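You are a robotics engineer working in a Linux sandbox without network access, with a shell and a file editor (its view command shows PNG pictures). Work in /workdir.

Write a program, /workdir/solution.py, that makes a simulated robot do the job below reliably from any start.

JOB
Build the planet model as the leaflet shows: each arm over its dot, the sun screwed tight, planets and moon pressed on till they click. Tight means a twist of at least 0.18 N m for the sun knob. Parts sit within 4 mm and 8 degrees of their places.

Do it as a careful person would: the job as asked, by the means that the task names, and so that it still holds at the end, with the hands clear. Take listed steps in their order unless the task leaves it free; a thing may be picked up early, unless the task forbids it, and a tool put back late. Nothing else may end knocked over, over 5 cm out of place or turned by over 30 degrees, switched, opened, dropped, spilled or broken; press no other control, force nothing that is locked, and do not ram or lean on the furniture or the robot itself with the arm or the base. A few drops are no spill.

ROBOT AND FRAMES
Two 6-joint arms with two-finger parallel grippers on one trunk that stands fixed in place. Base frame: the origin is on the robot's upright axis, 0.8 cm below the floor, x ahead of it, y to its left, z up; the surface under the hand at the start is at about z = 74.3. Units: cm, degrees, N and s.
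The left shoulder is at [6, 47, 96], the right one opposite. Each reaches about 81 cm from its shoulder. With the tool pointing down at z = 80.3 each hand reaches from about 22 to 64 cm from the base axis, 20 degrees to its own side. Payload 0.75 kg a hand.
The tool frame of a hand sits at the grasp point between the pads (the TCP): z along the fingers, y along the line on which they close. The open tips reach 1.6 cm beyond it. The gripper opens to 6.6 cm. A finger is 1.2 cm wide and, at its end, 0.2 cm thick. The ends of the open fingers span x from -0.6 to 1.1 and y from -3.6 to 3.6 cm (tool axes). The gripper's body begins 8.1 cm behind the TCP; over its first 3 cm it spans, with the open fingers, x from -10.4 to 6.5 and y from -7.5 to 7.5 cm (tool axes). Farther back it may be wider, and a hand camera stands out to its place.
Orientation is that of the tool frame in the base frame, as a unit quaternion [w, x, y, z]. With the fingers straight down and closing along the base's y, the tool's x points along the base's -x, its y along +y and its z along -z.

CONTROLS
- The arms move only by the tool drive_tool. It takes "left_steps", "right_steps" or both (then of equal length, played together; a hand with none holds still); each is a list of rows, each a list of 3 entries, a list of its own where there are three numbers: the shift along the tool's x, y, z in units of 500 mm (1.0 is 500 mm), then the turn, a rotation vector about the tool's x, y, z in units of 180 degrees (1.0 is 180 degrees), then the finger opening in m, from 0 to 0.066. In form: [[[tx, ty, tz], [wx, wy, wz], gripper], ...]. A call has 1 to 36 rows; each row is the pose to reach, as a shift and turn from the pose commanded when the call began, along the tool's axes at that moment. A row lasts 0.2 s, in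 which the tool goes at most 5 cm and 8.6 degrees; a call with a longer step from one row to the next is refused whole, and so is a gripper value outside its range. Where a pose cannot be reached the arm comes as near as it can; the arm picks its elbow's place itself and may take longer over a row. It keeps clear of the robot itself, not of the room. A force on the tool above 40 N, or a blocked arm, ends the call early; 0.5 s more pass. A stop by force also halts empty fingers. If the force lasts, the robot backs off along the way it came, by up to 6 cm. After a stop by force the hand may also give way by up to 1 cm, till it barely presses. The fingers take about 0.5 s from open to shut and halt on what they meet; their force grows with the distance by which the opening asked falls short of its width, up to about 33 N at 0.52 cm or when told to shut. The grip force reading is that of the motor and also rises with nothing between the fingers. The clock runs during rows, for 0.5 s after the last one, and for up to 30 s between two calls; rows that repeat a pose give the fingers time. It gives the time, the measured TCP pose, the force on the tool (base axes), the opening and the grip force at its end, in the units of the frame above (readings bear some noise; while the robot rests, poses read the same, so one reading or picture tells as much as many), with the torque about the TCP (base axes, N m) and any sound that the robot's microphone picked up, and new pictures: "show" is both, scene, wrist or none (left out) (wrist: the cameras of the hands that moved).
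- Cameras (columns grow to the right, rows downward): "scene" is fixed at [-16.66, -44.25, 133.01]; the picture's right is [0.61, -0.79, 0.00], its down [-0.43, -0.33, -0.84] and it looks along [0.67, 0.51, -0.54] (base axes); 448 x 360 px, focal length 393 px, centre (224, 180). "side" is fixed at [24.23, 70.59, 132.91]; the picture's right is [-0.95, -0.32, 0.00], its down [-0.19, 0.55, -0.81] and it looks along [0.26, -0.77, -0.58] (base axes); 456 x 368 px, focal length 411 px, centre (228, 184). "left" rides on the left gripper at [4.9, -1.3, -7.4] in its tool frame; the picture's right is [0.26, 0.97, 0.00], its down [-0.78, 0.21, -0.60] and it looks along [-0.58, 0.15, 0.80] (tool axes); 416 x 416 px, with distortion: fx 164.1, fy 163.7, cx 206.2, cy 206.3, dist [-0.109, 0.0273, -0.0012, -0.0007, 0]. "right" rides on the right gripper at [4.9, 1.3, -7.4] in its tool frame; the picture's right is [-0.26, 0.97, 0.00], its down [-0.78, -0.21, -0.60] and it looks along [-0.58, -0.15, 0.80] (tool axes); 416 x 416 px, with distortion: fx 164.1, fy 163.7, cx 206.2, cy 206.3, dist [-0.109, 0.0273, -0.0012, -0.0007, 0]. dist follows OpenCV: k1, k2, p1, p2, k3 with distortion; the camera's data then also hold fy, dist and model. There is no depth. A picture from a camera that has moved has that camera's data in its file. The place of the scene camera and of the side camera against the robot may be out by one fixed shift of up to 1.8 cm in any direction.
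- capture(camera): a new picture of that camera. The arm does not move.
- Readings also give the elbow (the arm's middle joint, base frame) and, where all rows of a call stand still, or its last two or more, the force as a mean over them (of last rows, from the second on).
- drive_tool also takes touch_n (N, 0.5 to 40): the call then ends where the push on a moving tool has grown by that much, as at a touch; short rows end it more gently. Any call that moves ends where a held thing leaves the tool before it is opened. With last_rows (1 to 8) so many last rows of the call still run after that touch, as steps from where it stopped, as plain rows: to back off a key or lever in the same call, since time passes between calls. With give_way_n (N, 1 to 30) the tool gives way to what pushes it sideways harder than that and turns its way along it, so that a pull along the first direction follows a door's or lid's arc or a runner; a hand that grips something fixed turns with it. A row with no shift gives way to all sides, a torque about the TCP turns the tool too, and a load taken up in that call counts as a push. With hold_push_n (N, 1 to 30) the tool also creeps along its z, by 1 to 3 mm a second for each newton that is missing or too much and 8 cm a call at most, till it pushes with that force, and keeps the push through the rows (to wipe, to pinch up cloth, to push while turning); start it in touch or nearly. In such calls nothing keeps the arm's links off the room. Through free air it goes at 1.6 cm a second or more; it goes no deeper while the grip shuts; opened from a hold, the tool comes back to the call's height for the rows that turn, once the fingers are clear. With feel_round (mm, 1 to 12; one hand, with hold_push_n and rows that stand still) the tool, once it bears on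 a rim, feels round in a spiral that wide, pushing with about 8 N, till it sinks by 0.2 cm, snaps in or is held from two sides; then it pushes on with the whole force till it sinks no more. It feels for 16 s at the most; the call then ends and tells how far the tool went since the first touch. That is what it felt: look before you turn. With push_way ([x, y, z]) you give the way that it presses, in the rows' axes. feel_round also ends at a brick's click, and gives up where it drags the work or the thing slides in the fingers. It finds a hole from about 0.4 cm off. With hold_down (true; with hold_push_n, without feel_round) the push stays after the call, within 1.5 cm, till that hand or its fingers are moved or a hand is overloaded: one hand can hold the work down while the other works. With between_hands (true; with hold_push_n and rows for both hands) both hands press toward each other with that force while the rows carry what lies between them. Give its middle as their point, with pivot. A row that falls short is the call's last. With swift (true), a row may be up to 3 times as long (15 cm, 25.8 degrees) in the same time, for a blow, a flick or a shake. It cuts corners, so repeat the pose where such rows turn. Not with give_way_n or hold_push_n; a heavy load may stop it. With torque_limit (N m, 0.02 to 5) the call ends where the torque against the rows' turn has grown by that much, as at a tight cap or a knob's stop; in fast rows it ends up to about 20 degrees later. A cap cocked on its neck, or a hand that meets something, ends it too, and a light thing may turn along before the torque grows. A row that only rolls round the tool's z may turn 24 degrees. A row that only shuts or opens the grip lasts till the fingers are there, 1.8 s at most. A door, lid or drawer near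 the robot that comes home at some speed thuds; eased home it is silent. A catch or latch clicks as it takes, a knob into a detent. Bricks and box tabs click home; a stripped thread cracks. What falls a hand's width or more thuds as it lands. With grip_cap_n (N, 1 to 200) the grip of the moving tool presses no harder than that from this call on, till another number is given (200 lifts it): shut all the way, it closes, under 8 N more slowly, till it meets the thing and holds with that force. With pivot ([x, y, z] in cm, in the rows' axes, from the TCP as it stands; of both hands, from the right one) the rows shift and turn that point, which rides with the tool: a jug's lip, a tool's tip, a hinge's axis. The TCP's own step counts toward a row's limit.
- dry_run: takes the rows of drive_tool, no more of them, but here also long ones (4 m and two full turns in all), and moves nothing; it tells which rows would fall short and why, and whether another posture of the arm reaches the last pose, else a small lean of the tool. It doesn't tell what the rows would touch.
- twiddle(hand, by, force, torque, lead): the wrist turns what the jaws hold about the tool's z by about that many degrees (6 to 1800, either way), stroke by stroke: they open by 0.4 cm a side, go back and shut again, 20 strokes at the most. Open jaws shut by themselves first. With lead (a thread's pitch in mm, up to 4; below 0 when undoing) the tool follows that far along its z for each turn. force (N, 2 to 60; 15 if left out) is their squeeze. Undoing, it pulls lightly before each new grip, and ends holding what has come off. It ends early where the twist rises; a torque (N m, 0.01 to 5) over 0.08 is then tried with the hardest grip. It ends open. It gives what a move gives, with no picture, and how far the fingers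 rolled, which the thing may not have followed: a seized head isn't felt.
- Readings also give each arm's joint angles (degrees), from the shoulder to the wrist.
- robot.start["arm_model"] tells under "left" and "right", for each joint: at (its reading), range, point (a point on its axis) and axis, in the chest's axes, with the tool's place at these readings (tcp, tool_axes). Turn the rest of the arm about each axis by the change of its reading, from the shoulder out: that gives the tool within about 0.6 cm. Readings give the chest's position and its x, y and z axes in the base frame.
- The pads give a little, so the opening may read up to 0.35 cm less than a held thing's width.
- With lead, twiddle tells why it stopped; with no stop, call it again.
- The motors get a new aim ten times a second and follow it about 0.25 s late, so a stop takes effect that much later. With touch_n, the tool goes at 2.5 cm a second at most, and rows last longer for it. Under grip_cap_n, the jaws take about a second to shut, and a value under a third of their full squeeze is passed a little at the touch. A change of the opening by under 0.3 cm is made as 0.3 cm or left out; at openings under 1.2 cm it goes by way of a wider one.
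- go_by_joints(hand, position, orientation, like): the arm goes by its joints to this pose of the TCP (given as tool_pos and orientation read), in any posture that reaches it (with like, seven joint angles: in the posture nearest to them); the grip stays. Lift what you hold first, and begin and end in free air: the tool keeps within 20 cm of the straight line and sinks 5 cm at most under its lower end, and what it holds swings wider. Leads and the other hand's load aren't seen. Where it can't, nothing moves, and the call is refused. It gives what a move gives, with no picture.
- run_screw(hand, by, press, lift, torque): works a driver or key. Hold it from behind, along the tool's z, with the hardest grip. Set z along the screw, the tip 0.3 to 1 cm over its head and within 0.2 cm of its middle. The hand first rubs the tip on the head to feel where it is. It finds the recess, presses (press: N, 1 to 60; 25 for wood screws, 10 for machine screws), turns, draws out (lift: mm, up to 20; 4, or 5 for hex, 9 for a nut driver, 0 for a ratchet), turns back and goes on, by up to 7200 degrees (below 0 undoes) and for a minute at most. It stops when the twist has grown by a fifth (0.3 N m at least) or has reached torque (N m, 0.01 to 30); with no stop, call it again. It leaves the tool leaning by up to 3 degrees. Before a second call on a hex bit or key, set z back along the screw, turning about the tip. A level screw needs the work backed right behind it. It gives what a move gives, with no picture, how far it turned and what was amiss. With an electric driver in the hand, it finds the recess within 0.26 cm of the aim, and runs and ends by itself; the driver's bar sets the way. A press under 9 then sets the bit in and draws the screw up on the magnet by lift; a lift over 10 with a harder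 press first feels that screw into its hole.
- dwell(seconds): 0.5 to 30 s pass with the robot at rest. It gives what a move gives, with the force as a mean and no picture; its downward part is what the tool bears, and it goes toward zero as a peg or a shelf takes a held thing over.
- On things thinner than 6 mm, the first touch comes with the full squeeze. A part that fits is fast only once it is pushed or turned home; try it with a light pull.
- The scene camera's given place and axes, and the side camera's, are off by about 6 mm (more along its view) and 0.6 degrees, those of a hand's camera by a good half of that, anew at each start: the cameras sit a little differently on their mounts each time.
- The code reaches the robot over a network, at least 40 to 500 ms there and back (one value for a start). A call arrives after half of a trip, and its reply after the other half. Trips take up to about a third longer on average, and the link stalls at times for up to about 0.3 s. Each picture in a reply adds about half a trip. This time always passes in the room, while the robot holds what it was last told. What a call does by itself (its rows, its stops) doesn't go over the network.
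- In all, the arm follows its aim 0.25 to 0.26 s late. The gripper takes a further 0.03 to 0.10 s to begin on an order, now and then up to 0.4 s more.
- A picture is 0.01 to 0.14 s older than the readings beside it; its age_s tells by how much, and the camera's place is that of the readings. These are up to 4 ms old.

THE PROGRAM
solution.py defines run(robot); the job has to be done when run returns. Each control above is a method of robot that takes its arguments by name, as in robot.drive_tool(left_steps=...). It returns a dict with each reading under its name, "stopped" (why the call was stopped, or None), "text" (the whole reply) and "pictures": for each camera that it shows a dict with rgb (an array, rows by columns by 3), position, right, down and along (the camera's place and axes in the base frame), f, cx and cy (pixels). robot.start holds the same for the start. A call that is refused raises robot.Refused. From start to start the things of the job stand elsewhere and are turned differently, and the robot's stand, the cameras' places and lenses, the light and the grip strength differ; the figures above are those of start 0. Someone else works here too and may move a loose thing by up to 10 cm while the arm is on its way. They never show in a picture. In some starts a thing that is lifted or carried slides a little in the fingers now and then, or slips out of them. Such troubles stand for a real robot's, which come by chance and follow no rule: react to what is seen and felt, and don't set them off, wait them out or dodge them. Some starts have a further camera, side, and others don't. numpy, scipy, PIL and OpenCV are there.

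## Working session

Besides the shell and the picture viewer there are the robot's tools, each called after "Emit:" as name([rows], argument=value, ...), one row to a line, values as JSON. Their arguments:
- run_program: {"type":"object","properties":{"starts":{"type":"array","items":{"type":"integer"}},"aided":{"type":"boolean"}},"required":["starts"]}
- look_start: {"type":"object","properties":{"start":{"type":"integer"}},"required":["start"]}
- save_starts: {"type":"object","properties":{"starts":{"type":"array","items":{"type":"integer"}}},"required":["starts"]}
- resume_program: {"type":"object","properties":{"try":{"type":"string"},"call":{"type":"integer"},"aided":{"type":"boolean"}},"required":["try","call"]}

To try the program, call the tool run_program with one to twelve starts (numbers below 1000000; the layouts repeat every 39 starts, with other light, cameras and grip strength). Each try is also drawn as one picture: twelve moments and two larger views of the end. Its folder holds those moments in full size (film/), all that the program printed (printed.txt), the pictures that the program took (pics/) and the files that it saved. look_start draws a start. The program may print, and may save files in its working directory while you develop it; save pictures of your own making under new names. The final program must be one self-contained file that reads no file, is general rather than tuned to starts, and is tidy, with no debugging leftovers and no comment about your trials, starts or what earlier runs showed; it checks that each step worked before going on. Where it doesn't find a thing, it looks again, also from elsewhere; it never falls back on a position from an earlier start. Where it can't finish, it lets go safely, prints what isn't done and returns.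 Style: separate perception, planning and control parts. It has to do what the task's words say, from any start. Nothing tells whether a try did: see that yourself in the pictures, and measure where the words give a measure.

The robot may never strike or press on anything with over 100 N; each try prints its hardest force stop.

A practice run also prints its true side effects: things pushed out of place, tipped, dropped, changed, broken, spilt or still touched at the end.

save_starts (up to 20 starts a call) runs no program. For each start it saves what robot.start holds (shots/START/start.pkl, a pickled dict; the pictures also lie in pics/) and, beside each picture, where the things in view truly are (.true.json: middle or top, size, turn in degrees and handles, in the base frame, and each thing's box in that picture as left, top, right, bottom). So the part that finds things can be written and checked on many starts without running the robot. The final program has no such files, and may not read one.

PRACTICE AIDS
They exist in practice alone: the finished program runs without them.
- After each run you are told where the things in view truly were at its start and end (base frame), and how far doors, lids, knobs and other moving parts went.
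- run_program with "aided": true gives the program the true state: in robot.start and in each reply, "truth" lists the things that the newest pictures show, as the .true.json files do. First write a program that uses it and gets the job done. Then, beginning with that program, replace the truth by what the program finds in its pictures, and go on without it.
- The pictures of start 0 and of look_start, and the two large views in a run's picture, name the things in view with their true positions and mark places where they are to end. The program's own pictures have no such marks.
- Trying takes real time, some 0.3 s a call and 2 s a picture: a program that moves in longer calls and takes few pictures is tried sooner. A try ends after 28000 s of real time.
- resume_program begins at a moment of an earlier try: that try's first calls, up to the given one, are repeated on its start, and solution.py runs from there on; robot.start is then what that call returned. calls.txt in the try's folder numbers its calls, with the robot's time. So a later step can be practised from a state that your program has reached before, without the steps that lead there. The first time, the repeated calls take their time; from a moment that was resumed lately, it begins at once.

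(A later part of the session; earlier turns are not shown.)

```bash
cd /workdir && cat src/i_build.py
```

```text
# ======================================================================================
# Control: building
# ======================================================================================

class Builder(Surveyor):
    """Carries out the leaflet's steps, one part after the other."""

    @staticmethod
    def follow_part(part, views, spread):
        """Bring a part's pose up to date from new pictures."""
        frame = track(part, part.pose, views, spread)
        if frame is None:
            part.lose()
            raise Setback(f"the {part} is not where it was")
        D('  fit', views[-1].index, views[-1].located, difference(frame, part.pose)) #D
        part.pose = frame

    def pick(self, part, move):
        """Go down to a part, watching it all the way, grip it and lift it."""
        hand, views, rise = move.hand, [], self.planner.rise(part, move.source)
        part.pose = move.source
        self.reach(hand, shifted(part.pose @ move.grasp, Z * rise), part.opening)
        for height in (rise, 3.5, 1.2):
            hand.settle(shifted(part.pose @ move.grasp, Z * height), 0.2)
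            views.append(self.look(hand))
            self.follow_part(part, views, spread_of(0.3, 0.03, 1.0 if part.kind == "arm" else 0.01, 3))
        hand.settle(part.pose @ move.grasp, 0.06)
        D('  at', difference(hand.tool, part.pose @ move.grasp), hand.force) #D
        hand.set_opening(0)
        D('  closed', hand.width, difference(hand.tool, part.pose @ move.grasp)) #D
        hand.load, hand.hold, hand.clicked = part, squared(part, inverse(hand.tool) @ part.pose), False
        hand.glide(shifted(hand.tool, Z * rise))
        self.check_hold(hand)

    def check_hold(self, hand):
        """See how the part lies in the fingers now, for it may have slid."""
        part, view = hand.load, self.look(hand)
        if not hand.gripping:
            raise Setback(f"the {part} is not in the fingers")
        tool = view.pose @ inverse(hand.mount)
        part.pose = track_load(part, tool @ hand.hold, view)
        D('  hold', view.index, view.located, difference(part.pose, tool @ hand.hold), hand.width, TR(part)) #D
        hand.hold = inverse(tool) @ part.pose

    def release(self, hand, rise):
        """Open the fingers and take the hand straight up."""
        part = hand.load
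        part.pose = hand.tool @ hand.hold
        hand.move_fingers(part.opening)
        D('  opened', difference(hand.tool @ hand.hold, part.pose)[:3]) #D
        hand.load = None
        hand.glide(shifted(hand.tool, Z * rise))

    def set_down(self, part, move):
        """Put the held part down, so that it can be taken in another way."""
        hand = move.hand
        self.reach(hand, shifted(move.target, 6 * Z) @ inverse(hand.hold))
        for height in (5, 0.6):
            hand.settle(shifted(move.target, Z * height) @ inverse(hand.hold), 0.2)
            self.check_hold(hand)
        hand.glide(shifted(move.target, -0.25 * Z) @ inverse(hand.hold), 0.3, learn=0)
        hand.let_up()
        self.release(hand, 6)
        part.pose[2, 3] = move.target[2, 3]
        self.look(hand) #D
        D('  put', TR(part)) #D

    def slide_down(self, hand, tool_at, bottom):
        """Lower the held part over the post. Where it catches, it is eased up, shifted a
        little and pushed a little harder."""
        height, catches, caught = POST_TOP + 0.3, [], False
        while height > bottom:
            aside = 1.6 * np.r_[next_probe(catches, hand.sight), 0]
            if height > POST_SHOULDER or caught:
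                self.check_hold(hand)
                hand.settle(shifted(tool_at(height), aside), tries=6 if height > POST_TOP else 2)
            height = max(height - 1.4, bottom)
            hand.glide(shifted(tool_at(height), aside), 0.4, learn=0, push=-1.8 * len(catches) * caught * Z)
            D('  down %.1f' % (height - bottom), len(catches), difference(hand.tool @ hand.hold, tool_at(height) @ hand.hold), hand.force) #D
            lag = hand.tool[2, 3] - tool_at(height)[2, 3]
            if caught := lag > 0.7:
                height, catches = height + lag + 0.5, catches + [aside[:2] / 1.6]
            if len(catches) > 8:
                raise Setback(f"the {hand.load} does not go down the post")

    def thread(self, part, move):
        """Leave the held arm or collar on the post."""
        hand, bottom = move.hand, move.target[2, 3] - part.foot
        dial = self.scene.dial #D

        def tool_at(height):
            return shifted(self.scene.seat(part, move.target), Z * (height - bottom)) @ inverse(hand.hold)

        self.reach(hand, tool_at(POST_TOP + 2))
        self.check_hold(hand)
        hand.settle(tool_at(POST_TOP + 0.4))
        self.slide_down(hand, tool_at, bottom)
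        hand.glide(tool_at(bottom), 0.4, learn=0, push=-7 * Z)
        D('  home', difference(hand.tool @ hand.hold, self.scene.seat(part, move.target)), hand.force) #D
        if length(difference(hand.tool, tool_at(bottom))[:2]) > 0.7:
            raise Setback(f"the {part} is beside the post")
        hand.let_up()
        self.release(hand, POST_TOP + 2 - bottom)
        part.pose, part.fitted = self.scene.seat(part, move.target), True
        self.follow_part(part, [self.look(hand)], spread_of(0.1, 0.1, 1, 2))
        self.check_seat(part)
        D('  end', TR(part), TR(dial), dial.pose[:2, 3]) #D

    def check_seat(self, part):
        """Accept an arm or the collar that is seen on the post if it is well down and over its dot."""
        seat = self.scene.seat(part)
        miss = difference(part.pose, seat)
        aligned = part.kind == "collar" or abs(miss[5]) < 8
        part.fitted = part.fast = aligned and length(miss[:2]) < 0.4 and miss[2] < 0.6
        if part.fast:
            part.pose = seat

    def engage(self, hand, rest):
        """Feel for the pin with light touches, till the held part sinks over it to the pose rest()."""
        def tool_at(offset):
            return shifted(rest(), offset) @ inverse(hand.hold)

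        def miss():
            return difference(hand.tool @ hand.hold, rest())[:3]

        hand.settle(tool_at(1.1 * Z), 0.15)
        touches = []
        for _ in range(10):
            self.check_hold(hand)
            above = hand.dipped(hand.posture(tool_at(np.r_[next_probe(touches, hand.sight), 0.55])), -0.35)
            hand.settle(hand.calibration.tool(above), 0.07, 8)
            _a = miss() #D
            hand.dip(miss()[2])
            _b = miss() #D
            hand.bear_down(3)
            touches.append(miss()[:2])
            _c = miss() #D
            if -0.4 < miss()[2] < 0.35:
                hand.glide(tool_at(np.r_[touches[-1] / 2, -0.05]), learn=0, push=-4 * Z)
            D('  peck', len(touches), _a, _b, _c, miss()) #D
            sunk = hand.clicked or (length(miss()[:2]) < 0.33 and -0.35 < miss()[2] < 0.24)
            if sunk and (hand.let_up() or hand.clicked):
                return
            hand.dip(miss()[2] - 1.1)
        raise Setback(f"the {hand.load} does not go over its pin")

    def start_screw(self, knob, move):
        """Set the held knob on the tip of the post."""
        hand, seat = move.hand, partial(self.scene.seat, knob, move.target)
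        self.reach(hand, shifted(seat(), 3.5 * Z) @ inverse(hand.hold))
        self.engage(hand, lambda: shifted(seat(), Z * THREAD_LENGTH))
        self.release(hand, 4)
        knob.fitted = True

    def tighten(self, knob):
        """Turn the knob clockwise, stroke by stroke, until the twist stops the hand.

        It counts as tight only when a fresh, slow stroke is stopped at once.
        """
        dial, seat = self.scene.dial, self.scene.seat(knob)[:3, 3]
        knob.depth = 0.2
        hand, grasp, angles = self.planner.sweep(knob)

        def knob_at(angle):
            return pose(np.r_[dial.pose[:2, 3], knob.pose[2, 3]], turn(Z * angle))

        def circle_round(bearings, grip, **manner):
            hand.follow([hand.posture(knob_at(angle) @ grip) for angle in bearings], **manner)

        middle = len(angles) // 2
        self.reach(hand, shifted(knob_at(angles[middle]) @ grasp, 4 * Z), knob.opening)
        self.look(hand)
        hand.settle(knob_at(angles[middle]) @ grasp, 0.2)
        circle_round(angles[middle::-1], grasp)
        for turned in range(0, 10 * 360, angles[0] - angles[-1]):
            self.look(hand)
            hand.settle(knob_at(angles[0]) @ grasp, 0.12, 3)
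            hand.set_opening(0)
            if hand.width < knob.radius:
                knob.lose()
                raise Setback(f"the {knob} is not on the post")
            grip = inverse(knob_at(angles[0])) @ hand.tool
            slow = np.linspace(angles[0], angles[4], 10)[1:]
            push = np.r_[np.clip(4 * (seat - dial.pose[:3, 3])[:2], -3, 3), -2.5]
            for bearings in [angles[1:]] if turned else [slow, angles[5:]]:
                try:
                    circle_round(bearings, grip, learn=0, push=push, torque_limit=0.22)
                except Setback as stop:
                    D('  turned', turned, bearings is slow, hand.reply[hand.side + '_torque'], TR(knob), TR(dial)) #D
                    knob.fast = bearings is slow and "torque" in str(stop)
                    hand.set_opening(knob.opening)
                    return self.recover()
            knob.pose[2, 3] = max(knob.pose[2, 3] - SCREW_PITCH * (angles[0] - angles[-1]) / 360, seat[2])
            hand.set_opening(knob.opening)
            circle_round(angles[-2::-1], grasp)
        raise Setback(f"the {knob} does not get tight")

    def set_on_pin(self, ball, move):
        """Find the held ball's pin and leave the ball on it."""
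        hand, scene, views = move.hand, self.scene, []
        seat = scene.seat(ball, move.target)
        above = shifted(seat, 4.5 * Z) @ inverse(hand.hold)
        for tool in self.planner.peeks(hand, above, seat[:3, 3] - Z * ball.foot):
            self.reach(hand, tool)
            views.append(self.look(hand))
        pin = find_pin(scene.arm_of(ball).pose, scene.pin_offset(ball), views)
        if pin is None:
            raise Setback(f"the pin for the {ball} is not to be seen")
        seat[:3, 3] = pin[:3, 3] + Z * ball.foot
        hand.glide(above)
        self.engage(hand, lambda: shifted(seat, Z * CLICK_TRAVEL))
        self.release(hand, 4)
        ball.pose, ball.fitted, ball.fast = seat, True, hand.clicked

    def press(self, ball):
        """Press straight down on the ball with the shut fingertips, harder each time, till it clicks."""
        hand, tool = self.planner.touch(ball)
        touch, hand.clicked = inverse(ball.pose) @ tool, False
        self.reach(hand, shifted(tool, 3 * Z), ball.opening)
        self.follow_part(ball, [self.look(hand)], spread_of(0.1, 0.03, 0.01, 0.01))
        hand.set_opening(0)
        try:
            for force in (13, 17, 21, 25):
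                hand.settle(shifted(ball.pose @ touch, 0.7 * Z), 0.1)
                hand.dip(difference(hand.tool, ball.pose @ touch)[2] - 0.1)
                for share in (0.2, 1):
                    hand.bear_down(share * force)
                    D('  push %.0f' % (share * force), difference(hand.tool, ball.pose @ touch), hand.force, hand.width) #D
                    if length(difference(hand.tool, ball.pose @ touch)[:3]) > 0.8 and not hand.clicked:
                        ball.lose()
                        raise Setback(f"the fingertips do not meet the {ball}")
                hand.dip(-0.8)
                if hand.clicked:
                    return hand.glide(shifted(hand.tool, 3.5 * Z))
            raise Setback(f"the {ball} does not click")
        finally:
            ball.fast = hand.clicked

    def lift_clear(self, hand):
        """Take a hand straight up; a load that does not come along is left where it is."""
        start = hand.tool
        for _ in range(14):
            level, load = hand.tool[2, 3], hand.load
            higher = hand.calibration.joints(shifted(start, Z * (level + 1.5 - start[2, 3])))
            if level > POST_TOP + 6 or self.planner.strain(hand, higher) == np.inf:
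                return
            hand.follow([higher], learn=0)
            if load is not None and hand.tool[2, 3] < level + 0.5 and hand.force[2] < -9:
                self.release(hand, 0)
                load.lose()

    def recover(self):
        """After a setback, take note of what was dropped and bring the hands clear."""
        if not all(hand.in_step for hand in self.hands):
            for hand in self.hands:  # A stop sets the commanded poses of both arms to the measured ones.
                hand.command, hand.in_step = hand.joints, False
        for hand in self.hands:
            if hand.load is not None and not hand.gripping:
                hand.load.pose = hand.tool @ hand.hold
                hand.load.lose()
                hand.load = None
            self.lift_clear(hand)
            if not hand.in_step:
                hand.jump(hand.idle_command(hand.joints))

    def advance(self, part, troubled):
        """Take the next step that a part needs."""
        loose = part.pose is not None and not part.fitted and all(hand.load is None for hand in self.hands)
        if loose and (troubled or part.kind != "arm" or tilt(part.pose) > LEVEL):
            self.inspect(part)
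        if part.pose is None:
            self.search(part)
        if part.pose is None:
            raise Blocked(f"the {part} is nowhere to be seen")
        if part.fitted:
            return {"knob": self.tighten, "ball": self.press}.get(part.kind, self.check_seat)(part)
        move, final = self.planner.next_move(part)
        D(part, move.hand.side, 'lean %.0f yb %.0f cost %.1f' % (np.degrees(np.arcsin(move.grasp[2, 0])), bearing(move.grasp[:, 1]), move.cost), EFFORTS.index(self.planner.effort), final, move.hand.reply['clock']) #D
        if move.hand.load is None:
            self.pick(part, move)
        steps = {"arm": self.thread, "collar": self.thread, "knob": self.start_screw, "ball": self.set_on_pin}
        return (steps[part.kind] if final else self.set_down)(part, move)

    def fit(self, part):
        """Bring a part to its seat and make it fast, trying again after setbacks."""
        troubled, patience = False, 10
        for _ in range(24):
            try:
                if troubled:
                    self.recover()
                if part.fast or patience <= 0:
                    return
                self.advance(part, troubled)
                troubled = False
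            except Setback as setback:
                print(f"Setback: {setback}")
                SAVE(self, f'{part.name}{part.kind}{_}') #D
                troubled, patience = True, patience - (3 if isinstance(setback, Blocked) else 1)

    def build(self):
        """Fit the parts in their order. Only a ball can be left out without barring the rest."""
        self.survey()
        for part in self.scene.parts:
            SAVE(self, part.name + part.kind) #D
            self.fit(part)
            if not part.fast:
                if part.kind != "ball":
                    return
                self.stand_clear()

    def stand_clear(self):
        """Put down what is still held and park both hands."""
        self.recover()
        for hand in self.hands:
            if hand.load is not None:
                self.set_down(hand.load, self.planner.way_down(hand))
        for hand in self.hands:
            self.make_room(hand)


def run(robot):
    builder = Builder(robot)
    for stage in (builder.build, builder.stand_clear):
        try:
            stage()
        except Setback as setback:
            print(f"Stopped: {setback}")
    undone = [str(part) for part in builder.scene.parts if not part.fast]
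    print("Not done: " + ", ".join(undone) if undone else "The planet model is built.")
```

```bash
cd /workdir && cat src/f_plan.py
```

```text
# ======================================================================================
# Planning
# ======================================================================================

OPEN, PAD_MIDDLE = 6.6, 0.37
# The slants at which a toppled part may be left on its way up, each with the next step from there.
BALL_SLANTS = [(72 * Y, 72 * Y), (115 * Y, 43 * Y)]
HUB_SLANTS = [(30 * X, 30 * X), (-30 * X, -30 * X), (-45 * Y, -45 * Y), (-60 * Y, -60 * Y),
              (90 * X, 60 * X), (-90 * X, -60 * X), (-90 * Y, -45 * Y)]
EXITS = (5, 10, 16, 2)  # The heights by which a hand tries to rise clear, in this order.
DECK = np.concatenate([beads([x, -56, z], [x, 56, z], 3.5) for x, z in ((15.5, 83), (15.5, 79), (10.5, 83))]
                      + [[[6, y, 94, 10] for y in (-47, 47)]])
SWEEP = np.array([1.1, 1.1, 0.8, 0.35, 0.35, 0.22])  # How far a degree of each joint may move the gripper.
GRIPPER_BODY = np.array([[[-2.7, -7.5, -9.8], [2.7, 7.5, -8.1]],
                         [[-3.5, -4.5, -21.0], [3.5, 4.5, -9.8]],
                         [[-11.2, -2.3, -14.0], [-6.0, 2.3, -9.5]],
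                         [[-7.0, -2.3, -16.0], [-3.5, 2.3, -10.5]]])
GRIPPER_SPHERES = np.array([[0, 3.5, 0, 2], [0, -3.5, 0, 2], [0, 4.6, -4, 3], [0, -4.6, -4, 3],
                            [0, 4.5, -9, 4.2], [0, -4.5, -9, 4.2], [5.4, 0, -8.3, 3], [-8.4, 0, -12, 4.4],
                            [0, 0, -13, 6], [0, 0, -19, 6]])


def aim(heading, lean):
    """The tool's rotation with the fingers leaning toward a bearing, the camera on top."""
    return turn(Z * heading) @ turn(Y * (180 - lean)) @ turn(Z * 180)


def squared(part, hold):
    """The part's pose in the tool's frame once the pads have shut on it."""
    rotation = hold[:3, :3]
    if not part.round:
        across = bearing(rotation[1])
        if part.kind == "arm" and abs(wrap(across, 60)) < 15:
            across -= wrap(across, 60)
        rotation = swing(rotation @ spoke(across), Y) @ rotation
    return pose(hold[:3, 3] * [1, 0, 1], rotation)


def next_probe(touches, sight):
    """The offset at which a hole is likeliest to be found, after these touches have missed it.
    Its place is least certain along the camera's line of sight."""
    spots = np.array(list(product(np.linspace(-0.3, 0.3, 21), repeat=2)))
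    odds = (1 + (length(spots - 0.6 * np.outer(spots @ sight[:2], sight[:2])) / 0.16) ** 2) ** -2.5
    for touch in touches:
        odds *= 1 - 0.93 * np.exp(-(length(spots - touch) / 0.1) ** 2)
    return spots[(np.exp(-(cdist(spots, spots) / 0.08) ** 2) @ odds).argmax()]


def box_gaps(points, boxes):
    """The distances of points from boxes (least and greatest corner)."""
    return length(np.maximum(np.maximum(boxes[:, 0] - points[:, None], points[:, None] - boxes[:, 1]), 0))


@lru_cache
def gripper_shape(width):
    """Boxes that hold the gripper, and its outermost corners with the room that each needs."""
    levels = [-8.1, -5.2, -4, -3, -2, -1.2, -0.5, 0.1, 0.6, 1.0, 1.3, 1.6]
    sections = np.array([[finger_corners(z, width, side) for z in levels] for side in (-1, 1)])
    slabs = np.concatenate([sections[:, 1:], sections[:, :-1]], 2).reshape(-1, 8, 3)
    corners = [[*corner, 0.6] for box in GRIPPER_BODY for corner in product(*box.T)]
    corners += [[*corner, 0] for corner in sections.reshape(-1, 3)]
    return np.r_[GRIPPER_BODY, np.stack([slabs.min(1), slabs.max(1)], 1)], np.array(corners)


class Scene:
    """What is known of the table."""

    def __init__(self):
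        self.parts, self.dial, self.leaflet = make_parts(), make_dial(), make_leaflet()
        self.mat = np.array([[-100, -100, -MAT_THICKNESS], [100, 100, 0]])
        self.clutter = np.zeros((0, 4))

    def obstacles(self, without=None):
        things = [thing for thing in self.parts + [self.dial, self.leaflet]
                  if thing.pose is not None and thing is not without]
        pegs = [[*place, 0.25, 0.3] for place in self.mat.mean(0)[:2] + MAT_PEGS]
        return np.concatenate([thing.spheres() for thing in things] + [self.clutter, pegs])

    def headroom(self, points):
        """How far points are from the table, the mat and the dial's plate."""
        beyond = np.c_[length(points[:, :2] - self.dial.pose[:2, 3]) - DIAL_RADIUS, points[:, 2] - DIAL_TOP]
        return np.min([points[:, 2] + MAT_THICKNESS, box_gaps(points, self.mat[None])[:, 0],
                       length(np.maximum(beyond, 0))], 0)

    def move_dial(self, frame):
        """Take note of the dial's new pose; what is fitted goes with it."""
        for part in self.parts:
            if part.fitted:
                part.pose = frame @ inverse(self.dial.pose) @ part.pose
        self.dial.pose = frame

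    def arm_of(self, ball):
        return self.parts[list(ARMS).index("earth" if ball.name == "moon" else ball.name)]

    def pin_offset(self, ball):
        """Where a ball's pin is on its arm."""
        arm = self.arm_of(ball)
        return np.array([ARMS[arm.name][1][ball.name == "moon"], 0, CUP_TOP - hub_height(arm.name)])

    def seat(self, part, like=np.eye(4)):
        """The part's pose in the finished model; one that is round about its z is turned like a given pose."""
        if part.kind == "arm":
            return spun(shifted(self.dial.pose, Z * hub_height(part.name)), ARMS[part.name][0])
        if part.kind == "ball":
            bottom = apply(self.arm_of(part).pose, self.pin_offset(part))
        else:
            bottom = apply(self.dial.pose, Z * (POST_SHOULDER + COLLAR_HEIGHT * part.round))
        return pose(bottom + Z * part.foot, like[:3, :3])


Move = namedtuple("Move", "cost hand grasp source target")
# Where room is short, plans are sought more finely, then with less margin, and at last
# with the part in the very tips of the fingers, which are barely opened.
Effort = namedtuple("Effort", "thorough cramped depth jaw_room")
EFFORTS = [Effort(False, False, 0.9, 1.2), Effort(True, False, 0.9, 1.2),
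           Effort(True, True, 0.9, 1.2), Effort(True, True, 1.25, 0.5)]


class Planner:
    """Chooses hands, grasps and ways. A grasp is the tool's pose in the part's frame."""

    def __init__(self, scene, hands):
        self.scene, self.hands = scene, hands
        self.random, self.effort = np.random.default_rng(0), EFFORTS[0]

    def surroundings(self, hand, without=None, parked=False):
        """Spheres over all that a hand must avoid: the things, the robot's deck, and the
        other arm where it is, or else parked."""
        base = hand.calibration.base()
        other, = (other for other in self.hands if other is not hand)
        joints = other.home if parked else other.joints
        pivots = apply(base, other.linkage.chain(joints)[0])
        return np.r_[placed(base, DECK), beads(pivots[2], pivots[3], 6.0),
                     placed(other.calibration.tool(joints), GRIPPER_SPHERES), self.scene.obstacles(without)]

    def clearance(self, hand, tool, width, spheres):
        """The gripper's least distance from the spheres; nearness to the table counts less."""
        boxes, corners = gripper_shape(round(width, 1))
        camera = apply(hand.mount, -Z)
        corners = placed(tool, np.r_[corners, [[*camera, 2.5]]])
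        room = 6 * (self.scene.headroom(corners[:, :3]) - corners[:, 3]).min()
        if room < 0:
            return room
        local = apply(inverse(tool), spheres[:, :3])
        near = box_gaps(local, np.array([[boxes[:, 0].min(0), boxes[:, 1].max(0)]]))[:, 0] < spheres[:, 3] + 3
        gaps = np.minimum(box_gaps(local[near], boxes).min(1), length(local[near] - camera) - 1.5) - spheres[near, 3]
        return gaps.min(initial=min(room, 3))

    @staticmethod
    def load_clearance(load, spheres, axes=3):
        """The least gap between two sets of spheres; with two axes, as seen from above."""
        near = spheres[length(spheres[:, :3] - load[0, :3]) < spheres[:, 3] + 20]
        return (cdist(load[:, :axes], near[:, :axes]) - load[:, 3:] - near[:, 3]).min(initial=3)

    @staticmethod
    def strain(hand, joints):
        """The cost of a posture; infinite near a joint's limit, a straight elbow or wrist."""
        if joints is None:
            return np.inf
        low, high = hand.linkage.limits.T
        margins = np.minimum(joints - np.maximum(low, [-110, -90, 20, -125, 6, -180]),
                             np.minimum(high, [110, 90, 160, 125, 180, 180]) - joints)
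        return np.inf if margins.min() < 2 else np.square([3, 3, 3, 3, 5, 3] / margins).sum() + (34 / joints[2]) ** 5

    def descent_cost(self, hand, tool, widths, spheres, rise):
        """The cost of going straight down to a pose and up again, with the fingers at these widths."""
        cost, room = 0.0, 3.0
        for height in (0, rise):
            cost += self.strain(hand, hand.calibration.joints(shifted(tool, Z * height)))
            if cost == np.inf:
                return cost
        for height, width in product([0, 0.6, *np.arange(1.5, rise + 1, 1.5)], widths):
            room = min(room, self.clearance(hand, shifted(tool, Z * height), width, spheres))
            if room < 0.15:
                return np.inf
        return cost + 0.6 / room

    def station_cost(self, hand, part, frame, grasp, spheres, rise):
        """The cost of taking a part from frame, or of leaving it there."""
        widths, blindness, margin = [part.opening], 0, 0
        if part.kind == "ball":
            widths, margin = widths + [part.span], [0, 0, 0.25, 0]
            blindness = 20 * max(-grasp[2, 0], 0) * (frame[2, 3] > CUP_TOP)  # A low camera misjudges the pin.
        elif part.kind == "arm":
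            spheres = np.r_[spheres, part.spheres(frame)[length(part.body[:, :3]) > HUB_FLAT]]
        spheres = spheres + ([0, 0, 0, -0.2] if self.effort.cramped else margin)
        return self.descent_cost(hand, frame @ grasp, widths, spheres, rise) + blindness

    @staticmethod
    def rise(part, frame):
        """How far a part has to go straight up to be free of the model or of its neighbours."""
        return max(POST_TOP + part.foot + 2 - frame[2, 3], 4) if frame[2, 3] - part.foot > DIAL_TOP + 0.6 else 6

    @staticmethod
    def grasp_with(part, frame, rotation):
        """The grasp of a part at frame by a tool so turned, high enough to clear the ground."""
        pad = np.array([PAD_MIDDLE, 0, part.depth])
        tip_drop = ((pad - finger_corners(1.6, 0, 1)[::2]) @ rotation[2]).max()
        lift = max(tip_drop + 0.2 - part.rest_height(frame), 0)
        return inverse(frame) @ pose(frame[:3, 3] + Z * lift - rotation @ pad, rotation)

    def rim_grasps(self, part, frame):
        """The grasps from all round a toppled hub or collar; they stop short of a rod."""
        for heading, lean in product(range(0, 360, 30), range(-180, 180, 4 if self.effort.thorough else 8)):
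            rotation, short = frame[:3, :3] @ aim(heading, lean), part.kind == "arm" and heading % 180 == 90
            if rotation[2, 2] < -0.5:
                for back in (1.15,) if short else (0, 0.5):
                    yield back + 1.5 * (heading % 60 == 0), pose(rotation=aim(heading, lean)) @ pose(
                        [-PAD_MIDDLE, 0, -part.depth - back])

    def grasps(self, part, frame):
        """The grasps of a part, with their costs. Best is a lean that has the camera above
        the part, and a hub taken by its flats."""
        leans = range(-54, 55, 3) if self.effort.thorough else (-45, -35, -25, -12, 0, 12, 22, 30, 35, 40)
        if tilt(frame) > TOPPLED and not part.round:
            yield from self.rim_grasps(part, frame)
            return
        if part.round and tilt(frame) > LEVEL:
            headings = bearing(frame[:3, 2]) + np.arange(0, 360, 15 if self.effort.thorough else 30)
        else:
            frame, headings = pose(), (-150, -60, -30, 0, 30, 60, 150, 180) if part.kind == "arm" else (0,)
        for heading, lean in product(headings, leans):
            cost = 3 * np.tanh(((lean - 32) / 25) ** 2) + 1.5 * (part.kind == "arm" and heading % 60 == 0)
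            yield cost, self.grasp_with(part, frame, aim(heading, lean))

    def variants(self, part, frame, grasp):
        """The poses that are the same as this one for a part that is round about its z,
        and that have the jaws about level and the fingers pointing down."""
        if part.kind == "arm":
            return [frame]
        frames = [spun(frame, angle) for angle in range(0, 360, 5 if self.effort.thorough else 15)]
        return [frame for frame in frames if abs(frame[2] @ grasp[:, 1]) < 0.2 and frame[2] @ grasp[:, 2] < -0.5]

    def stations(self, hand, part, frames, grasp, spheres):
        costs = [self.station_cost(hand, part, frame, grasp, spheres, self.rise(part, frame)) for frame in frames]
        return [(cost, frame, hand.calibration.joints(frame @ grasp))
                for cost, frame in zip(costs, frames) if cost < np.inf]

    def holds(self, part, frame):
        """For each hand and grasp that can get at the part there: cost, hand, grasp, stations."""
        result = []
        for hand in self.hands:
            spheres = self.surroundings(hand, part, parked=True)
            for cost, grasp in self.grasps(part, frame):
                frames = [frame] if part.round and tilt(frame) > LEVEL else self.variants(part, frame, grasp)
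                stations = self.stations(hand, part, frames, grasp, spheres)
                result += [(cost, hand, grasp, stations)] * bool(stations)
        return result

    @staticmethod
    def present_hold(hand):
        return 0, hand, inverse(hand.hold), [(0, hand.load.pose, hand.joints)]

    def link(self, part, holds, frame):
        """The cheapest move from one of the holds to frame, or None."""
        moves, spheres = [], {hand: self.surroundings(hand, part, parked=True) for hand in self.hands}
        for cost, hand, grasp, stations in holds:
            ends = self.stations(hand, part, self.variants(part, frame, grasp), grasp, spheres[hand])
            moves += [Move(cost + a + b + np.square((p - q) / 250).sum(), hand, grasp, source, target)
                      for (a, source, p), (b, target, q) in product(stations, ends)]
        return min(moves, key=lambda move: move.cost, default=None)

    def free_places(self, part, slant, count):
        """Poses at which a part, tilted by the rotation slant, can be set down on the mat or the dial."""
        spheres, (low, high), centre = self.scene.obstacles(part), self.scene.mat, self.scene.dial.pose[:3, 3]
        for place in self.random.normal(centre - 5 * X, [11, 16, 0], (count, 3)):
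            on_dial = length(place - centre) < DIAL_RADIUS
            level = pose(place, turn(Z * self.random.uniform(0, 360)))
            frame = level @ pose(rotation=turn(slant))
            frame = shifted(frame, Z * (part.rest_height(frame) + on_dial * DIAL_TOP))
            load = np.r_[part.spheres(frame), part.spheres(level)]
            if on_dial:
                borne = length(load[:, :2] - centre[:2]).max() < DIAL_RADIUS - 1.5 and not slant.any()
            else:
                margin = 5 if part.round and tilt(part.pose) > LEVEL else 2
                borne = ((load[:, :2] > low[:2] + margin) & (load[:, :2] < high[:2] - margin)).all()
            if borne and self.load_clearance(load, spheres[spheres[:, 2] > 2 * on_dial - 1], 2) > 1:
                yield frame

    def tip_up(self, part, slant, place):
        """The move that takes so much slant off a toppled part where it lies, or None."""
        frame = place @ pose(rotation=turn(-slant))
        frame = shifted(frame, Z * (part.rest_height(frame) - part.rest_height(place)))
        return self.link(part, self.holds(part, place), frame)

    def rolling_risk(self, place):
        """The cost of leaving a ball where it could roll off the dial or the mat."""
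        margin = np.abs(self.scene.mat[:, :2] - place[:2, 3]).min()
        return 40 / (4 if length(place[:2, 3] - self.scene.dial.pose[:2, 3]) < DIAL_RADIUS else margin) ** 2

    def relays(self, part, holds, slant, onward):
        """A few moves to free places, each with its cost and that of the move onward from there."""
        options = []
        for count, place in enumerate(self.free_places(part, slant, 2500)):
            first = self.link(part, holds, place)
            second = first and onward(place)
            if second:
                options.append((first.cost + second.cost + part.round * self.rolling_risk(place), first))
            if count * len(options) > (30 if slant.any() else 250) or count > (60 if slant.any() else 400):
                break
        return options

    def ways(self, part):
        """The moves with which a part may go on, each with its cost and whether it ends at the seat.

        A part that is tilted is first stood up, a toppled one by as many turns as it takes.
        One that is still held after a setback may have shifted, and is better gripped anew.
        """
        held = [self.present_hold(hand) for hand in self.hands if hand.load is part]
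        seat, holds = self.scene.seat(part), held or self.holds(part, part.pose)
        tilted = tilt(part.pose) > LEVEL
        direct = None if tilted else self.link(part, holds, seat)
        options = [(direct.cost + (100 if held else -6), direct)] if direct else []
        endings = self.holds(part, seat) if holds and not (options and options[0][0] < 1) else []
        if endings:
            options += self.relays(part, holds, 0 * Z, partial(self.link, part, endings))
            if tilted or self.effort.thorough:
                options = options or self.relays(part, holds, 0 * Z, partial(self.link, part, holds))
            for slant, step in (BALL_SLANTS if part.round else HUB_SLANTS) if tilted else ():
                options = options or self.relays(part, holds, slant, partial(self.tip_up, part, step))
        return [(cost, move, move is direct) for cost, move in options]

    def next_move(self, part):
        """The move that brings a part to its seat, or else on its way there, and which of the two it is."""
        for self.effort in EFFORTS:
            part.depth, part.opening = self.effort.depth, part.span + self.effort.jaw_room
            options = self.ways(part)
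            if options:
                return min(options, key=lambda option: option[0])[1:]
        raise Blocked(f"there is no way to bring the {part} to its seat")

    def way_down(self, hand):
        """A move that puts a hand's load down anywhere."""
        for slant, _ in [(0 * Z, None)] + (BALL_SLANTS if hand.load.round else HUB_SLANTS):
            for place in self.free_places(hand.load, slant, 1000):
                if move := self.link(hand.load, [self.present_hold(hand)], place):
                    return move
        raise Blocked(f"there is no place to put the {hand.load}")

    def sweep(self, knob):
        """The hand, the grasp and the bearings of the best clockwise stroke round the knob."""
        strokes = []
        for hand, lean in product(self.hands, (-55, -45, -32, -15, 0, 30, 50)):
            spheres, grasp = self.surroundings(hand, knob, parked=True), self.grasp_with(knob, pose(), aim(0, lean))
            angles, worth, roll = [], 0, None
            for angle in range(360, -360, -7):
                frame = pose(knob.pose[:3, 3], turn(Z * angle))
                cost = self.station_cost(hand, knob, frame, grasp, spheres, 0)
                last, roll = roll, hand.calibration.joints(frame @ grasp)[5] if cost < 4 else None
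                if last is None or roll is None or abs(roll - last) > 20:
                    angles, worth = [], 0
                if roll is not None:
                    angles, worth = angles + [angle], worth + 2 - cost
                    strokes.append((worth, hand, grasp, angles))
                if worth < 0:
                    angles, worth = [], 0
        if not strokes:
            raise Blocked(f"no hand can turn the {knob}")
        return max(strokes, key=lambda stroke: stroke[0])[1:]

    def touch(self, ball):
        """The best hand and pose to press on the top of a ball with the fingertips."""
        offers, top = [], ball.pose[:3, 3] + ball.radius * Z
        for hand in self.hands:
            spheres = self.surroundings(hand, ball, parked=True)
            for heading, lean in product(range(0, 360, 15), (-56, -48, -40, -25, 0, 25, 40, 48, 56)):
                rotation, tip = aim(heading, lean), [np.interp(-lean, (-25, 25), FINGER[-1, 1:3]), 0, FINGER[-1, 0]]
                tool = pose(top - rotation @ tip, rotation)
                cost = (self.descent_cost(hand, tool, [0], spheres, 4) + (lean / 25) ** 2 + self.random.uniform(0, 0.3)
                        + self.descent_cost(hand, shifted(tool, 3 * Z), [ball.opening], spheres, 0))
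                offers.append((cost + length(difference(tool, hand.tool)) / 200, hand, tool))
        cost, hand, tool = min(offers, key=lambda offer: offer[0])
        if cost == np.inf:
            raise Blocked(f"no hand can press on the {ball}")
        return hand, tool

    def viewpoint(self, hand, point, elevations, distances, shun=()):
        """The joints of a free posture from which the hand's camera sees a point, as near as
        may be, and not along the directions to shun; None if there is none."""
        spheres, offers = self.surroundings(hand), []
        screens = spheres[length(spheres[:, :3] - point) > 2.5]
        for heading, elevation, distance, glance in product(range(0, 360, 20), elevations, distances, (-8, 12, 36, 56)):
            rotation = aim(heading, glance + elevation - 90)
            sight = rotation @ unit(turn(-Y * glance)[:, 2] + 0.1 * hand.sign * Y)
            tool = pose(point - distance * sight - rotation @ hand.mount[:3, 3], rotation)
            joints = hand.calibration.joints(tool)
            cost = self.strain(hand, joints) + distance / 4 + sum(5 * max(sight @ way, 0) ** 2 for way in shun)
            if cost < np.inf and self.scene.headroom(tool[None, :3, 3])[0] > 3:
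                offers.append((cost + np.abs(joints - hand.joints).sum() / 200, tool, joints, sight))
        for _, tool, joints, sight in sorted(offers, key=lambda offer: offer[0]):
            if (self.clearance(hand, tool, OPEN, spheres) > 1.5
                    and self.load_clearance(np.array(beads(point - 2 * sight, point - 14 * sight, 0.5)), screens) > 0):
                return joints
        return None

    def peeks(self, hand, tool, point):
        """Two poses near tool from which the camera sees a point past the fingers and their load."""
        spheres, offers = self.surroundings(hand, hand.load), []
        for shift in product(np.arange(-4, 4.1), np.arange(-4, 4.1), [0]):
            near = shifted(tool, shift)
            eye = apply(near, hand.mount[:3, 3])
            sight = np.array(beads(point + 2 * unit(eye - point), eye, 0.6))
            if (self.strain(hand, hand.calibration.joints(near)) < np.inf
                    and box_gaps(apply(inverse(near), sight[:, :3]), gripper_shape(round(hand.width, 1))[0]).min() > 0.6
                    and self.load_clearance(sight, np.r_[spheres, hand.load.spheres(near @ hand.hold)]) > 0
                    and self.clearance(hand, near, hand.width, spheres) > 0.8):
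                offers.append((length(shift), unit(eye - point), near))
        pairs = [(min(length(p - q), 0.35) - 0.03 * (a + b), [first, second])
                 for (a, p, first), (b, q, second) in product(offers, offers)]
        return max(pairs, key=lambda pair: pair[0], default=(0, [tool]))[1]

    def room(self, hand, joints, width, spheres):
        """The least distance of the gripper and its load from all else."""
        tool = hand.calibration.tool(joints)
        gap = min(self.scene.headroom(tool[None, :3, 3])[0] - 2, self.clearance(hand, tool, width, spheres))
        if hand.load is None:
            return gap
        load = hand.load.spheres(tool @ hand.hold)
        return min(gap, self.load_clearance(load, spheres), (self.scene.headroom(load[:, :3]) - load[:, 3]).min())

    def sprout(self, hand, paths, attempt):
        """One of the paths with a further step: at first straight up, later at random or homeward."""
        upward = attempt < len(EXITS)
        path = paths[0 if upward else self.random.integers(len(paths))]
        if upward or attempt % 2:
            shift = Z * EXITS[attempt] if upward else self.random.normal(3 * Z, 3)
            return path + [hand.calibration.joints(shifted(hand.calibration.tool(path[-1]), shift))]
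        step = self.random.normal(hand.home, [15, 8, 8, 10, 15, 0]) - path[-1]
        return path + [path[-1] + step * [self.random.uniform(), 1, 1, 1, 1, 0] * self.random.uniform(0.2, 1)]

    def route(self, hand, goal, opening=None):
        """Two stretches of joint waypoints that take a hand, with what it holds, to goal through
        free air. Between them the fingers have room to change to a new opening."""
        room = partial(self.room, hand, spheres=self.surroundings(hand, hand.load))
        widths = np.linspace(hand.width, opening or hand.width, 3)

        def free(start, end, width, least):
            return all(room(joints, width) >= least
                       for joints in np.linspace(start, end, int(np.abs(end - start) @ SWEEP / 1.5) + 2))

        def grow(paths, width):
            *path, start, end = self.sprout(hand, paths, attempt)
            if (self.strain(hand, end) < np.inf and abs(end[5] - start[5]) < 90
                    and free(start, end, width, min(margin, room(paths[0][0], width) - 0.1))):
                paths.append(path + [start, end])

        outward, inward, tried = [[hand.joints]], [[goal]], set()
        margin = np.clip(0.8 * min(room(hand.joints, widths[0]), room(goal, widths[2])), 0.1, 1.8)
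        for attempt in range(200 * (room(goal, widths[2]) > -0.1)):
            pairs = sorted(set(product(range(len(outward)), range(len(inward)))) - tried,
                           key=lambda pair: np.abs(np.diff(outward[pair[0]] + inward[pair[1]][::-1], axis=0)).sum())
            for pair in pairs[:9]:
                first, last = outward[pair[0]], inward[pair[1]]
                if (all(room(first[-1], width) >= margin for width in widths)
                        and free(last[-1], first[-1], widths[2], margin)):
                    return first[1:], last[::-1]
                tried.add(pair)
            grow(outward, widths[0])
            grow(inward, widths[2])
            margin *= 0.993
        raise Setback(f"no free way for the {hand.side} hand")
```

```bash
cd /workdir && cat src/g_hand.py src/h_watch.py
```

```text
# ======================================================================================
# Control: one hand
# ======================================================================================

class Hand:
    """Drives one arm in joint space, making up for the sag and the friction of its joints."""

    FRICTION = np.array([0.2, 0.15, 0.2, 0.15, 0.12, 0.25])
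    LOAD_FRICTION = np.array([0, 0.07, 0.05, 0, 0, 0])
    LEAST_STEP = np.array([0.035, 0.06, 0.08, 0.12, 0.1, 0.3])
    SAG = np.array([0, -0.16, -0.16, 0, 0, 0])
    COMPLIANCE = np.array([0.28, 0.28, 0.28, 1.0, 1.0, 2.0])

    def __init__(self, robot, side, stand):
        self.robot, self.side = robot, side
        self.sign, self.clicked = 1 if side == "left" else -1, False
        self.linkage = Linkage(robot.start["arm_model"][side], np.round(robot.start["chest position"], 1))
        self.calibration = Calibration(self.linkage, stand)
        self.read(robot.start)
        self.command, self.opening = self.joints, self.width
        self.mount = inverse(self.linkage.forward(self.joints)) @ View(robot.start["pictures"][side]).pose
        self.slack = np.array([-self.FRICTION, self.FRICTION])
        self.home = self.linkage.solve(pose([34, self.sign * 42, 106], aim(180, 0)))
        self.in_step, self.load, self.hold = False, None, None

    def read(self, reply):
        def reading(name):
            return reply[f"{self.side}_{name}"]

        self.reply, self.width, self.force = reply, reading("width"), np.array(reading("wrist_force"))
        self.clicked |= any(sound in str(reply.get("heard")) for sound in ("snap", "click"))
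        if reply.get("heard") or reply.get("stopped"): D('  !!', reply.get("heard"), reply.get("stopped")) #D
        rounded = np.delete(reading("joint angles"), 2) * self.linkage.signs
        pivots, axes, tool = self.linkage.chain(rounded)
        slopes = np.radians(np.cross(axes, tool[:3, 3] - pivots))
        miss = reading("tool_pos") - tool[:3, 3]
        self.joints = rounded + slopes @ np.linalg.solve(slopes.T @ slopes + 0.06 * np.eye(3), miss)

    @property
    def tool(self):
        """The gripper's true pose on the mat."""
        return self.calibration.tool(self.joints)

    @property
    def sight(self):
        """The direction in which the camera sees the load."""
        return unit(difference(self.tool @ self.hold, self.tool @ self.mount)[:3])

    @property
    def gripping(self):
        """Whether the fingers stand as wide as the load is."""
        return self.load is not None and self.width > 1.7 * self.load.radius - 0.25

    def posture(self, tool):
        joints = self.calibration.joints(tool)
        if joints is None:
            raise Setback(f"a place is out of the {self.side} hand's reach")
        return joints

    def order(self, control, **arguments):
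        """Make a call that moves this arm; a stop or a refusal is a setback."""
        try:
            self.read(getattr(self.robot, control)(**arguments))
        except self.robot.Refused as refusal:
            raise Setback(f"refused: {refusal}") from None
        short = any(words in self.reply["text"] for words in ("out of reach", "approached as far as"))
        if self.reply["stopped"] or short:
            self.command, self.in_step = self.joints, False
            raise Setback(self.reply["stopped"] or f"the {self.side} arm fell short")

    def jump(self, joints):
        """Go to joints by an absolute order, after which the commanded pose is known."""
        goal = self.linkage.forward(joints)
        self.order("go_by_joints", hand=self.side, position=goal[:3, 3].tolist(),
                   orientation=np.roll(Rotation.from_matrix(goal[:3, :3]).as_quat(), 1).tolist(),
                   like=np.insert(joints * self.linkage.signs, 2, 0).tolist())
        self.command, self.in_step = joints, True

    def send(self, commands, **options):
        """Play joint commands, one a row."""
        commands = self.eased(commands)
        for first in range(0, len(commands), 36):
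            batch = commands[first:first + 36]
            origin = inverse(self.linkage.forward(self.command))
            steps = [origin @ self.linkage.forward(command) for command in batch]
            rows = [[(step[:3, 3] / 50).tolist(), (turn_vector(step[:3, :3]) / 180).tolist(),
                     min(float(self.opening) / 100, 0.066)] for step in steps]
            self.order("drive_tool", **{f"{self.side}_steps": rows}, **options)
            self.command = batch[-1]

    def idle_command(self, joints):
        """The command at which the joints rest here without straining against friction."""
        return joints + self.SAG * self.linkage.weight(joints) + self.slack.mean(0)

    def follow(self, path, pace=4.0, learn=0.25, push=(0, 0, 0), **options):
        """Run through a path of joint values, at most pace cm a row, exerting the force push.

        In free air, learn is the share of the final miss that is put down to friction.
        """
        points = [self.joints]
        for goal in path:
            start = points[-1]
            marks = [self.linkage.forward(joints) for joints in np.linspace(start, goal, 7)]
            steps = np.array([difference(b, a) for a, b in zip(marks, marks[1:])])
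            rows = max(6 * length(steps[:, :3]).max() / pace, 0.82 * length(steps[:, 3:]).max(),
                       np.abs(goal - start).max() / 10)
            points += list(np.linspace(start, goal, int(rows) + 2)[1:])
        points = [joints + self.COMPLIANCE * self.linkage.torques(joints, push) for joints in points]
        rest, commands = self.joints, []
        for joints in points[1:]:
            ways = np.sign(joints - rest) * (np.abs(joints - rest) > self.LEAST_STEP)
            rest = np.where(ways, joints, rest)
            friction = (self.slack[1] - self.slack[0]) / 2 + self.LOAD_FRICTION * np.abs(self.linkage.weight(rest))
            commands.append(self.idle_command(rest) + ways * np.maximum(friction, 0.01))
        self.send(commands, **options)
        self.slack = np.clip(self.slack + learn * np.clip(rest - self.joints, -0.7, 0.7) * [ways < 0, ways > 0], -2, 2)

    def glide(self, tool, pace=1.0, **manner):
        """Take the gripper to a pose on a straight line."""
        start = self.tool
        step = difference(tool, start)
        shares = np.linspace(0, 1, int(max(length(step[:3]) / pace, length(step[3:]) / 4)) + 2)[1:]
        path = [self.posture(nudged(start, share * step)) for share in shares]
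        if np.abs(np.diff([self.joints] + path, axis=0)).max() > 60:
            raise Setback(f"the {self.side} hand cannot go straight there")
        self.follow(path, 1.2 * pace, **manner)

    def settle(self, tool, tolerance=0.07, tries=6):
        """Glide to a pose through free air, and correct what friction leaves over."""
        for _ in range(tries):
            miss = difference(tool, self.tool)
            if length(miss * [1, 1, 0.3, 0.03, 0.03, 0.03]) < tolerance:
                break
            self.glide(tool)

    def dipped(self, joints, depth):
        """The joints after the shoulder alone has lowered the gripper, which it does very straight."""
        return joints + [0, np.degrees(depth / self.linkage.torques(joints, -100 * Z)[1]), 0, 0, 0, 0]

    def dip(self, depth):
        self.follow([self.dipped(self.joints, depth)], learn=0)

    def pressing(self, joints, force):
        """The command that presses straight down from these joints: the shoulder drives,
        while the other joints are braced and stay stuck."""
        return self.idle_command(self.dipped(joints, 0.6)) + self.COMPLIANCE * self.linkage.torques(joints, -force * Z)

    def bear_down(self, force):
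        self.send([self.pressing(self.joints, share * force) for share in (0.25, 0.5, 0.75, 1)])

    def let_up(self):
        """End a push, and tell whether the gripper has stayed down."""
        joints, level = self.joints, self.tool[2, 3]
        for force in (0, 0.7, 1.4, 2.1):
            self.send([self.pressing(joints, force)] * 2)
            D('  let up', force, difference(self.tool, self.calibration.tool(joints))[:3]) #D
            if self.tool[2, 3] < level + 0.18:
                return True
        return False

    def eased(self, commands):
        """The commands, with rows put in where a step would be too long for one row."""
        result = [self.command]
        for command in commands:
            step = difference(self.linkage.forward(command), self.linkage.forward(result[-1]))
            rows = int(max(length(step[:3]) / 4.5, length(step[3:]) / 7.5)) + 1
            result += list(np.linspace(result[-1], command, rows + 1)[1:])
        return result[1:]

    def move_fingers(self, opening):
        self.opening = opening
        self.send([self.command] * 2)

    def set_opening(self, opening):
        """Let the joints rest, then move the fingers."""
        self.send([self.idle_command(self.joints)])
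        self.move_fingers(opening)

    def remount(self, mount):
        self.calibration.reseat(self.mount, mount)
        self.mount = mount

    def picture(self):
        return View(self.robot.capture(camera=self.side)["pictures"][self.side])



# ======================================================================================
# Control: looking round
# ======================================================================================

class Surveyor:
    """Takes the hands' cameras about and keeps the scene up to date."""

    # Places of the left hand from the dial's middle, with heading and lean; the right mirrors them.
    TOUR = [((-10, 6, 20), 100, -10), ((-6, 12, 24), 180, 0), ((0, 18, 19), 70, -10), ((-10, 20, 18), 225, 0),
            ((-8, 24, 20), 180, 0), ((-4, 26, 20), 135, 0), ((0, 30, 19), 90, 0), ((3, 30, 18), 270, 0),
            ((-19, 28, 22), 200, 0), ((-20, 10, 24), 130, 0), ((-18, 20, 22), 80, 0)]

    def __init__(self, robot):
        self.robot, self.scene = robot, Scene()
        self.hands = [Hand(robot, side, pose([-50, 0, -74.3])) for side in ("left", "right")]
        self.planner = Planner(self.scene, self.hands)

    def look(self, hand):
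        """A new picture; where it shows enough printed lines, they calibrate the arm."""
        view, dial = hand.picture(), self.scene.dial
        view.pose, spread = hand.calibration.predict(hand.joints, hand.mount)
        fix = locate(view, spread, None if dial.pose is None else dial.pose[:2, 3])
        view.located = fix is not None
        view.mask_gripper(view.pose @ inverse(hand.mount), hand.width)
        if view.located:
            hand.calibration.correct(hand.joints, hand.mount, view.pose, fix.information)
            self.scene.clutter = weeded(self.scene.clutter, view)
            if fix.centre is not None:
                yaw = find_dial_yaw(fix.centre, [view], 0 if dial.pose is None else bearing(dial.pose[:3, 0]))
                self.scene.move_dial(pose(np.r_[fix.centre, 0], turn(Z * yaw)))
        return view

    def tour(self, hand):
        """Pictures of the hand's half of the table, from above all that stands on it."""
        views = []
        for place, heading, lean in self.TOUR:
            middle = np.zeros(3) if self.scene.dial.pose is None else self.scene.dial.pose[:3, 3]
            tool = pose(middle + np.multiply(place, [1, hand.sign, 1]), aim(heading * hand.sign, lean))
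            while (joints := hand.calibration.joints(tool)) is None or joints[2] < 30:
                tool = shifted(tool, [-1, hand.sign, 0])
            hand.follow([joints])
            views.append(self.look(hand))
        hand.follow([hand.home])
        return views

    def survey(self):
        """Calibrate both hands and find the dial, the leaflet, the mat and the parts."""
        scene, views = self.scene, []
        for hand in self.hands:
            hand.jump(hand.home)
        for hand in self.hands:
            seen = self.tour(hand)
            mean = View(dict(self.robot.start["pictures"][hand.side], rgb=np.mean([v.rgb for v in seen], 0)))
            mean.pose = hand.mount
            hand.remount(fit_mount(mean, hand.width))
            for view in seen:
                view.mask_gripper(view.pose @ inverse(hand.mount), hand.width)
            views += [view for view in seen if view.located]
        if scene.dial.pose is None:
            raise Setback("the dial was not found")
        centre = scene.dial.pose[:2, 3]
        scene.move_dial(pose(np.r_[centre, 0], turn(Z * find_dial_yaw(centre, best_views(views, np.r_[centre, 0])))))
        mosaic = Mosaic(views, centre + [-30, -44], centre + [36, 44])
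        scene.leaflet.pose, scene.mat = find_leaflet(scene.leaflet, mosaic), find_mat(mosaic)
        for part, frame in find_parts(scene, mosaic).items():
            part.pose = frame
        scene.clutter = find_clutter(scene, mosaic)
        for part in scene.parts:
            if part.pose is None:
                self.search(part)

    def views_of(self, point, elevations, nearest):
        """Pictures of a point from different sides, taken by the nearer hand."""
        hand = min(self.hands, key=lambda hand: length(apply(hand.calibration.base(), hand.linkage.shoulder) - point))
        views = []
        self.make_room(hand)
        for elevation in elevations:
            joints = self.planner.viewpoint(hand, point, (elevation, elevation - 12), nearest * 1.2 ** np.arange(5),
                                            [unit(point - view.position) for view in views])
            if joints is not None:
                self.travel(hand, joints, OPEN)
                views.append(self.look(hand))
        return views

    def inspect(self, part):
        """Look closely at how a part stands or lies; it is lost if it is not there."""
        views = self.views_of(part.pose[:3, 3], [88, 55, 55, 55], 11.5)
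        located = [view for view in views if view.located]
        trusted = located if len(located) > 1 else views
        frame = track(part, fit_any_way(part, part.pose, trusted), trusted, spread_of(0.3, 0.3, 0.01, 0.01))
        D('  inspect', part, frame is not None and (difference(frame, part.pose), frame[2, 3], tilt(frame)), [view.index for view in views], len(located), TR(part)) #D
        if frame is None:
            part.lose()
        else:
            part.pose = grounded(part, find_axis(part, frame, views) if part.round else frame)

    def search(self, part):
        """Look for a part where it last was, in its seat or on the table, then all over the table."""
        scene, seat, last = self.scene, self.scene.seat, part.last_place
        spots = [scene.dial.pose[:2, 3] + shift for shift in product((12, -12), (-30, 30, -11, 11))]
        if last is not None:
            spots = sorted(spots + [last[:2]], key=lambda spot: length(spot - last[:2]))
            if last[2] > POST_FOOT and length(seat(part)[:2, 3] - last[:2]) < 4:
                views = self.views_of(seat(part)[:3, 3], [60] * 3, 14)
                part.pose = track(part, seat(part), views, spread_of(0.2, 0.3, 1, 3))
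                part.fitted = part.pose is not None
                D('  on seat?', part.fitted and difference(part.pose, seat(part)), TR(part)) #D
        mirages = []
        while spots and part.pose is None:
            spot = spots.pop(0)
            views = [view for view in self.views_of(np.r_[spot, DIAL_TOP], [72] * 4, 16) if view.located]
            mosaic = Mosaic(views, spot - 17, spot + 17)
            while views and (found := find_parts(scene, mosaic, True, mirages)):
                for missing, frame in found.items():
                    missing.pose = frame
                    D('  found', missing, frame[:3, 3], last, 'tilt %.0f' % tilt(frame), TR(missing), [view.index for view in views]) #D
                    self.inspect(missing)
                    if missing.pose is None:
                        mirages.append([*frame[:3, 3], 1])

    def make_room(self, hand):
        """Park the other hand."""
        for other in self.hands:
            if other is not hand and other.load is None and np.abs(other.joints - other.home)[:3].max() > 5:
                other.follow(sum(self.planner.route(other, np.r_[other.home[:5], other.joints[5]]), []))

    def travel(self, hand, joints, opening=None):
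        """Take a hand to joints through free air, and its fingers to an opening on the way."""
        self.make_room(hand)
        first, last = self.planner.route(hand, joints, opening)
        if opening in (None, hand.opening):
            return hand.follow(first + last)
        if first:
            hand.follow(first)
        hand.set_opening(opening)
        hand.follow(last)

    def reach(self, hand, tool, opening=None):
        self.travel(hand, hand.posture(tool), opening)
```

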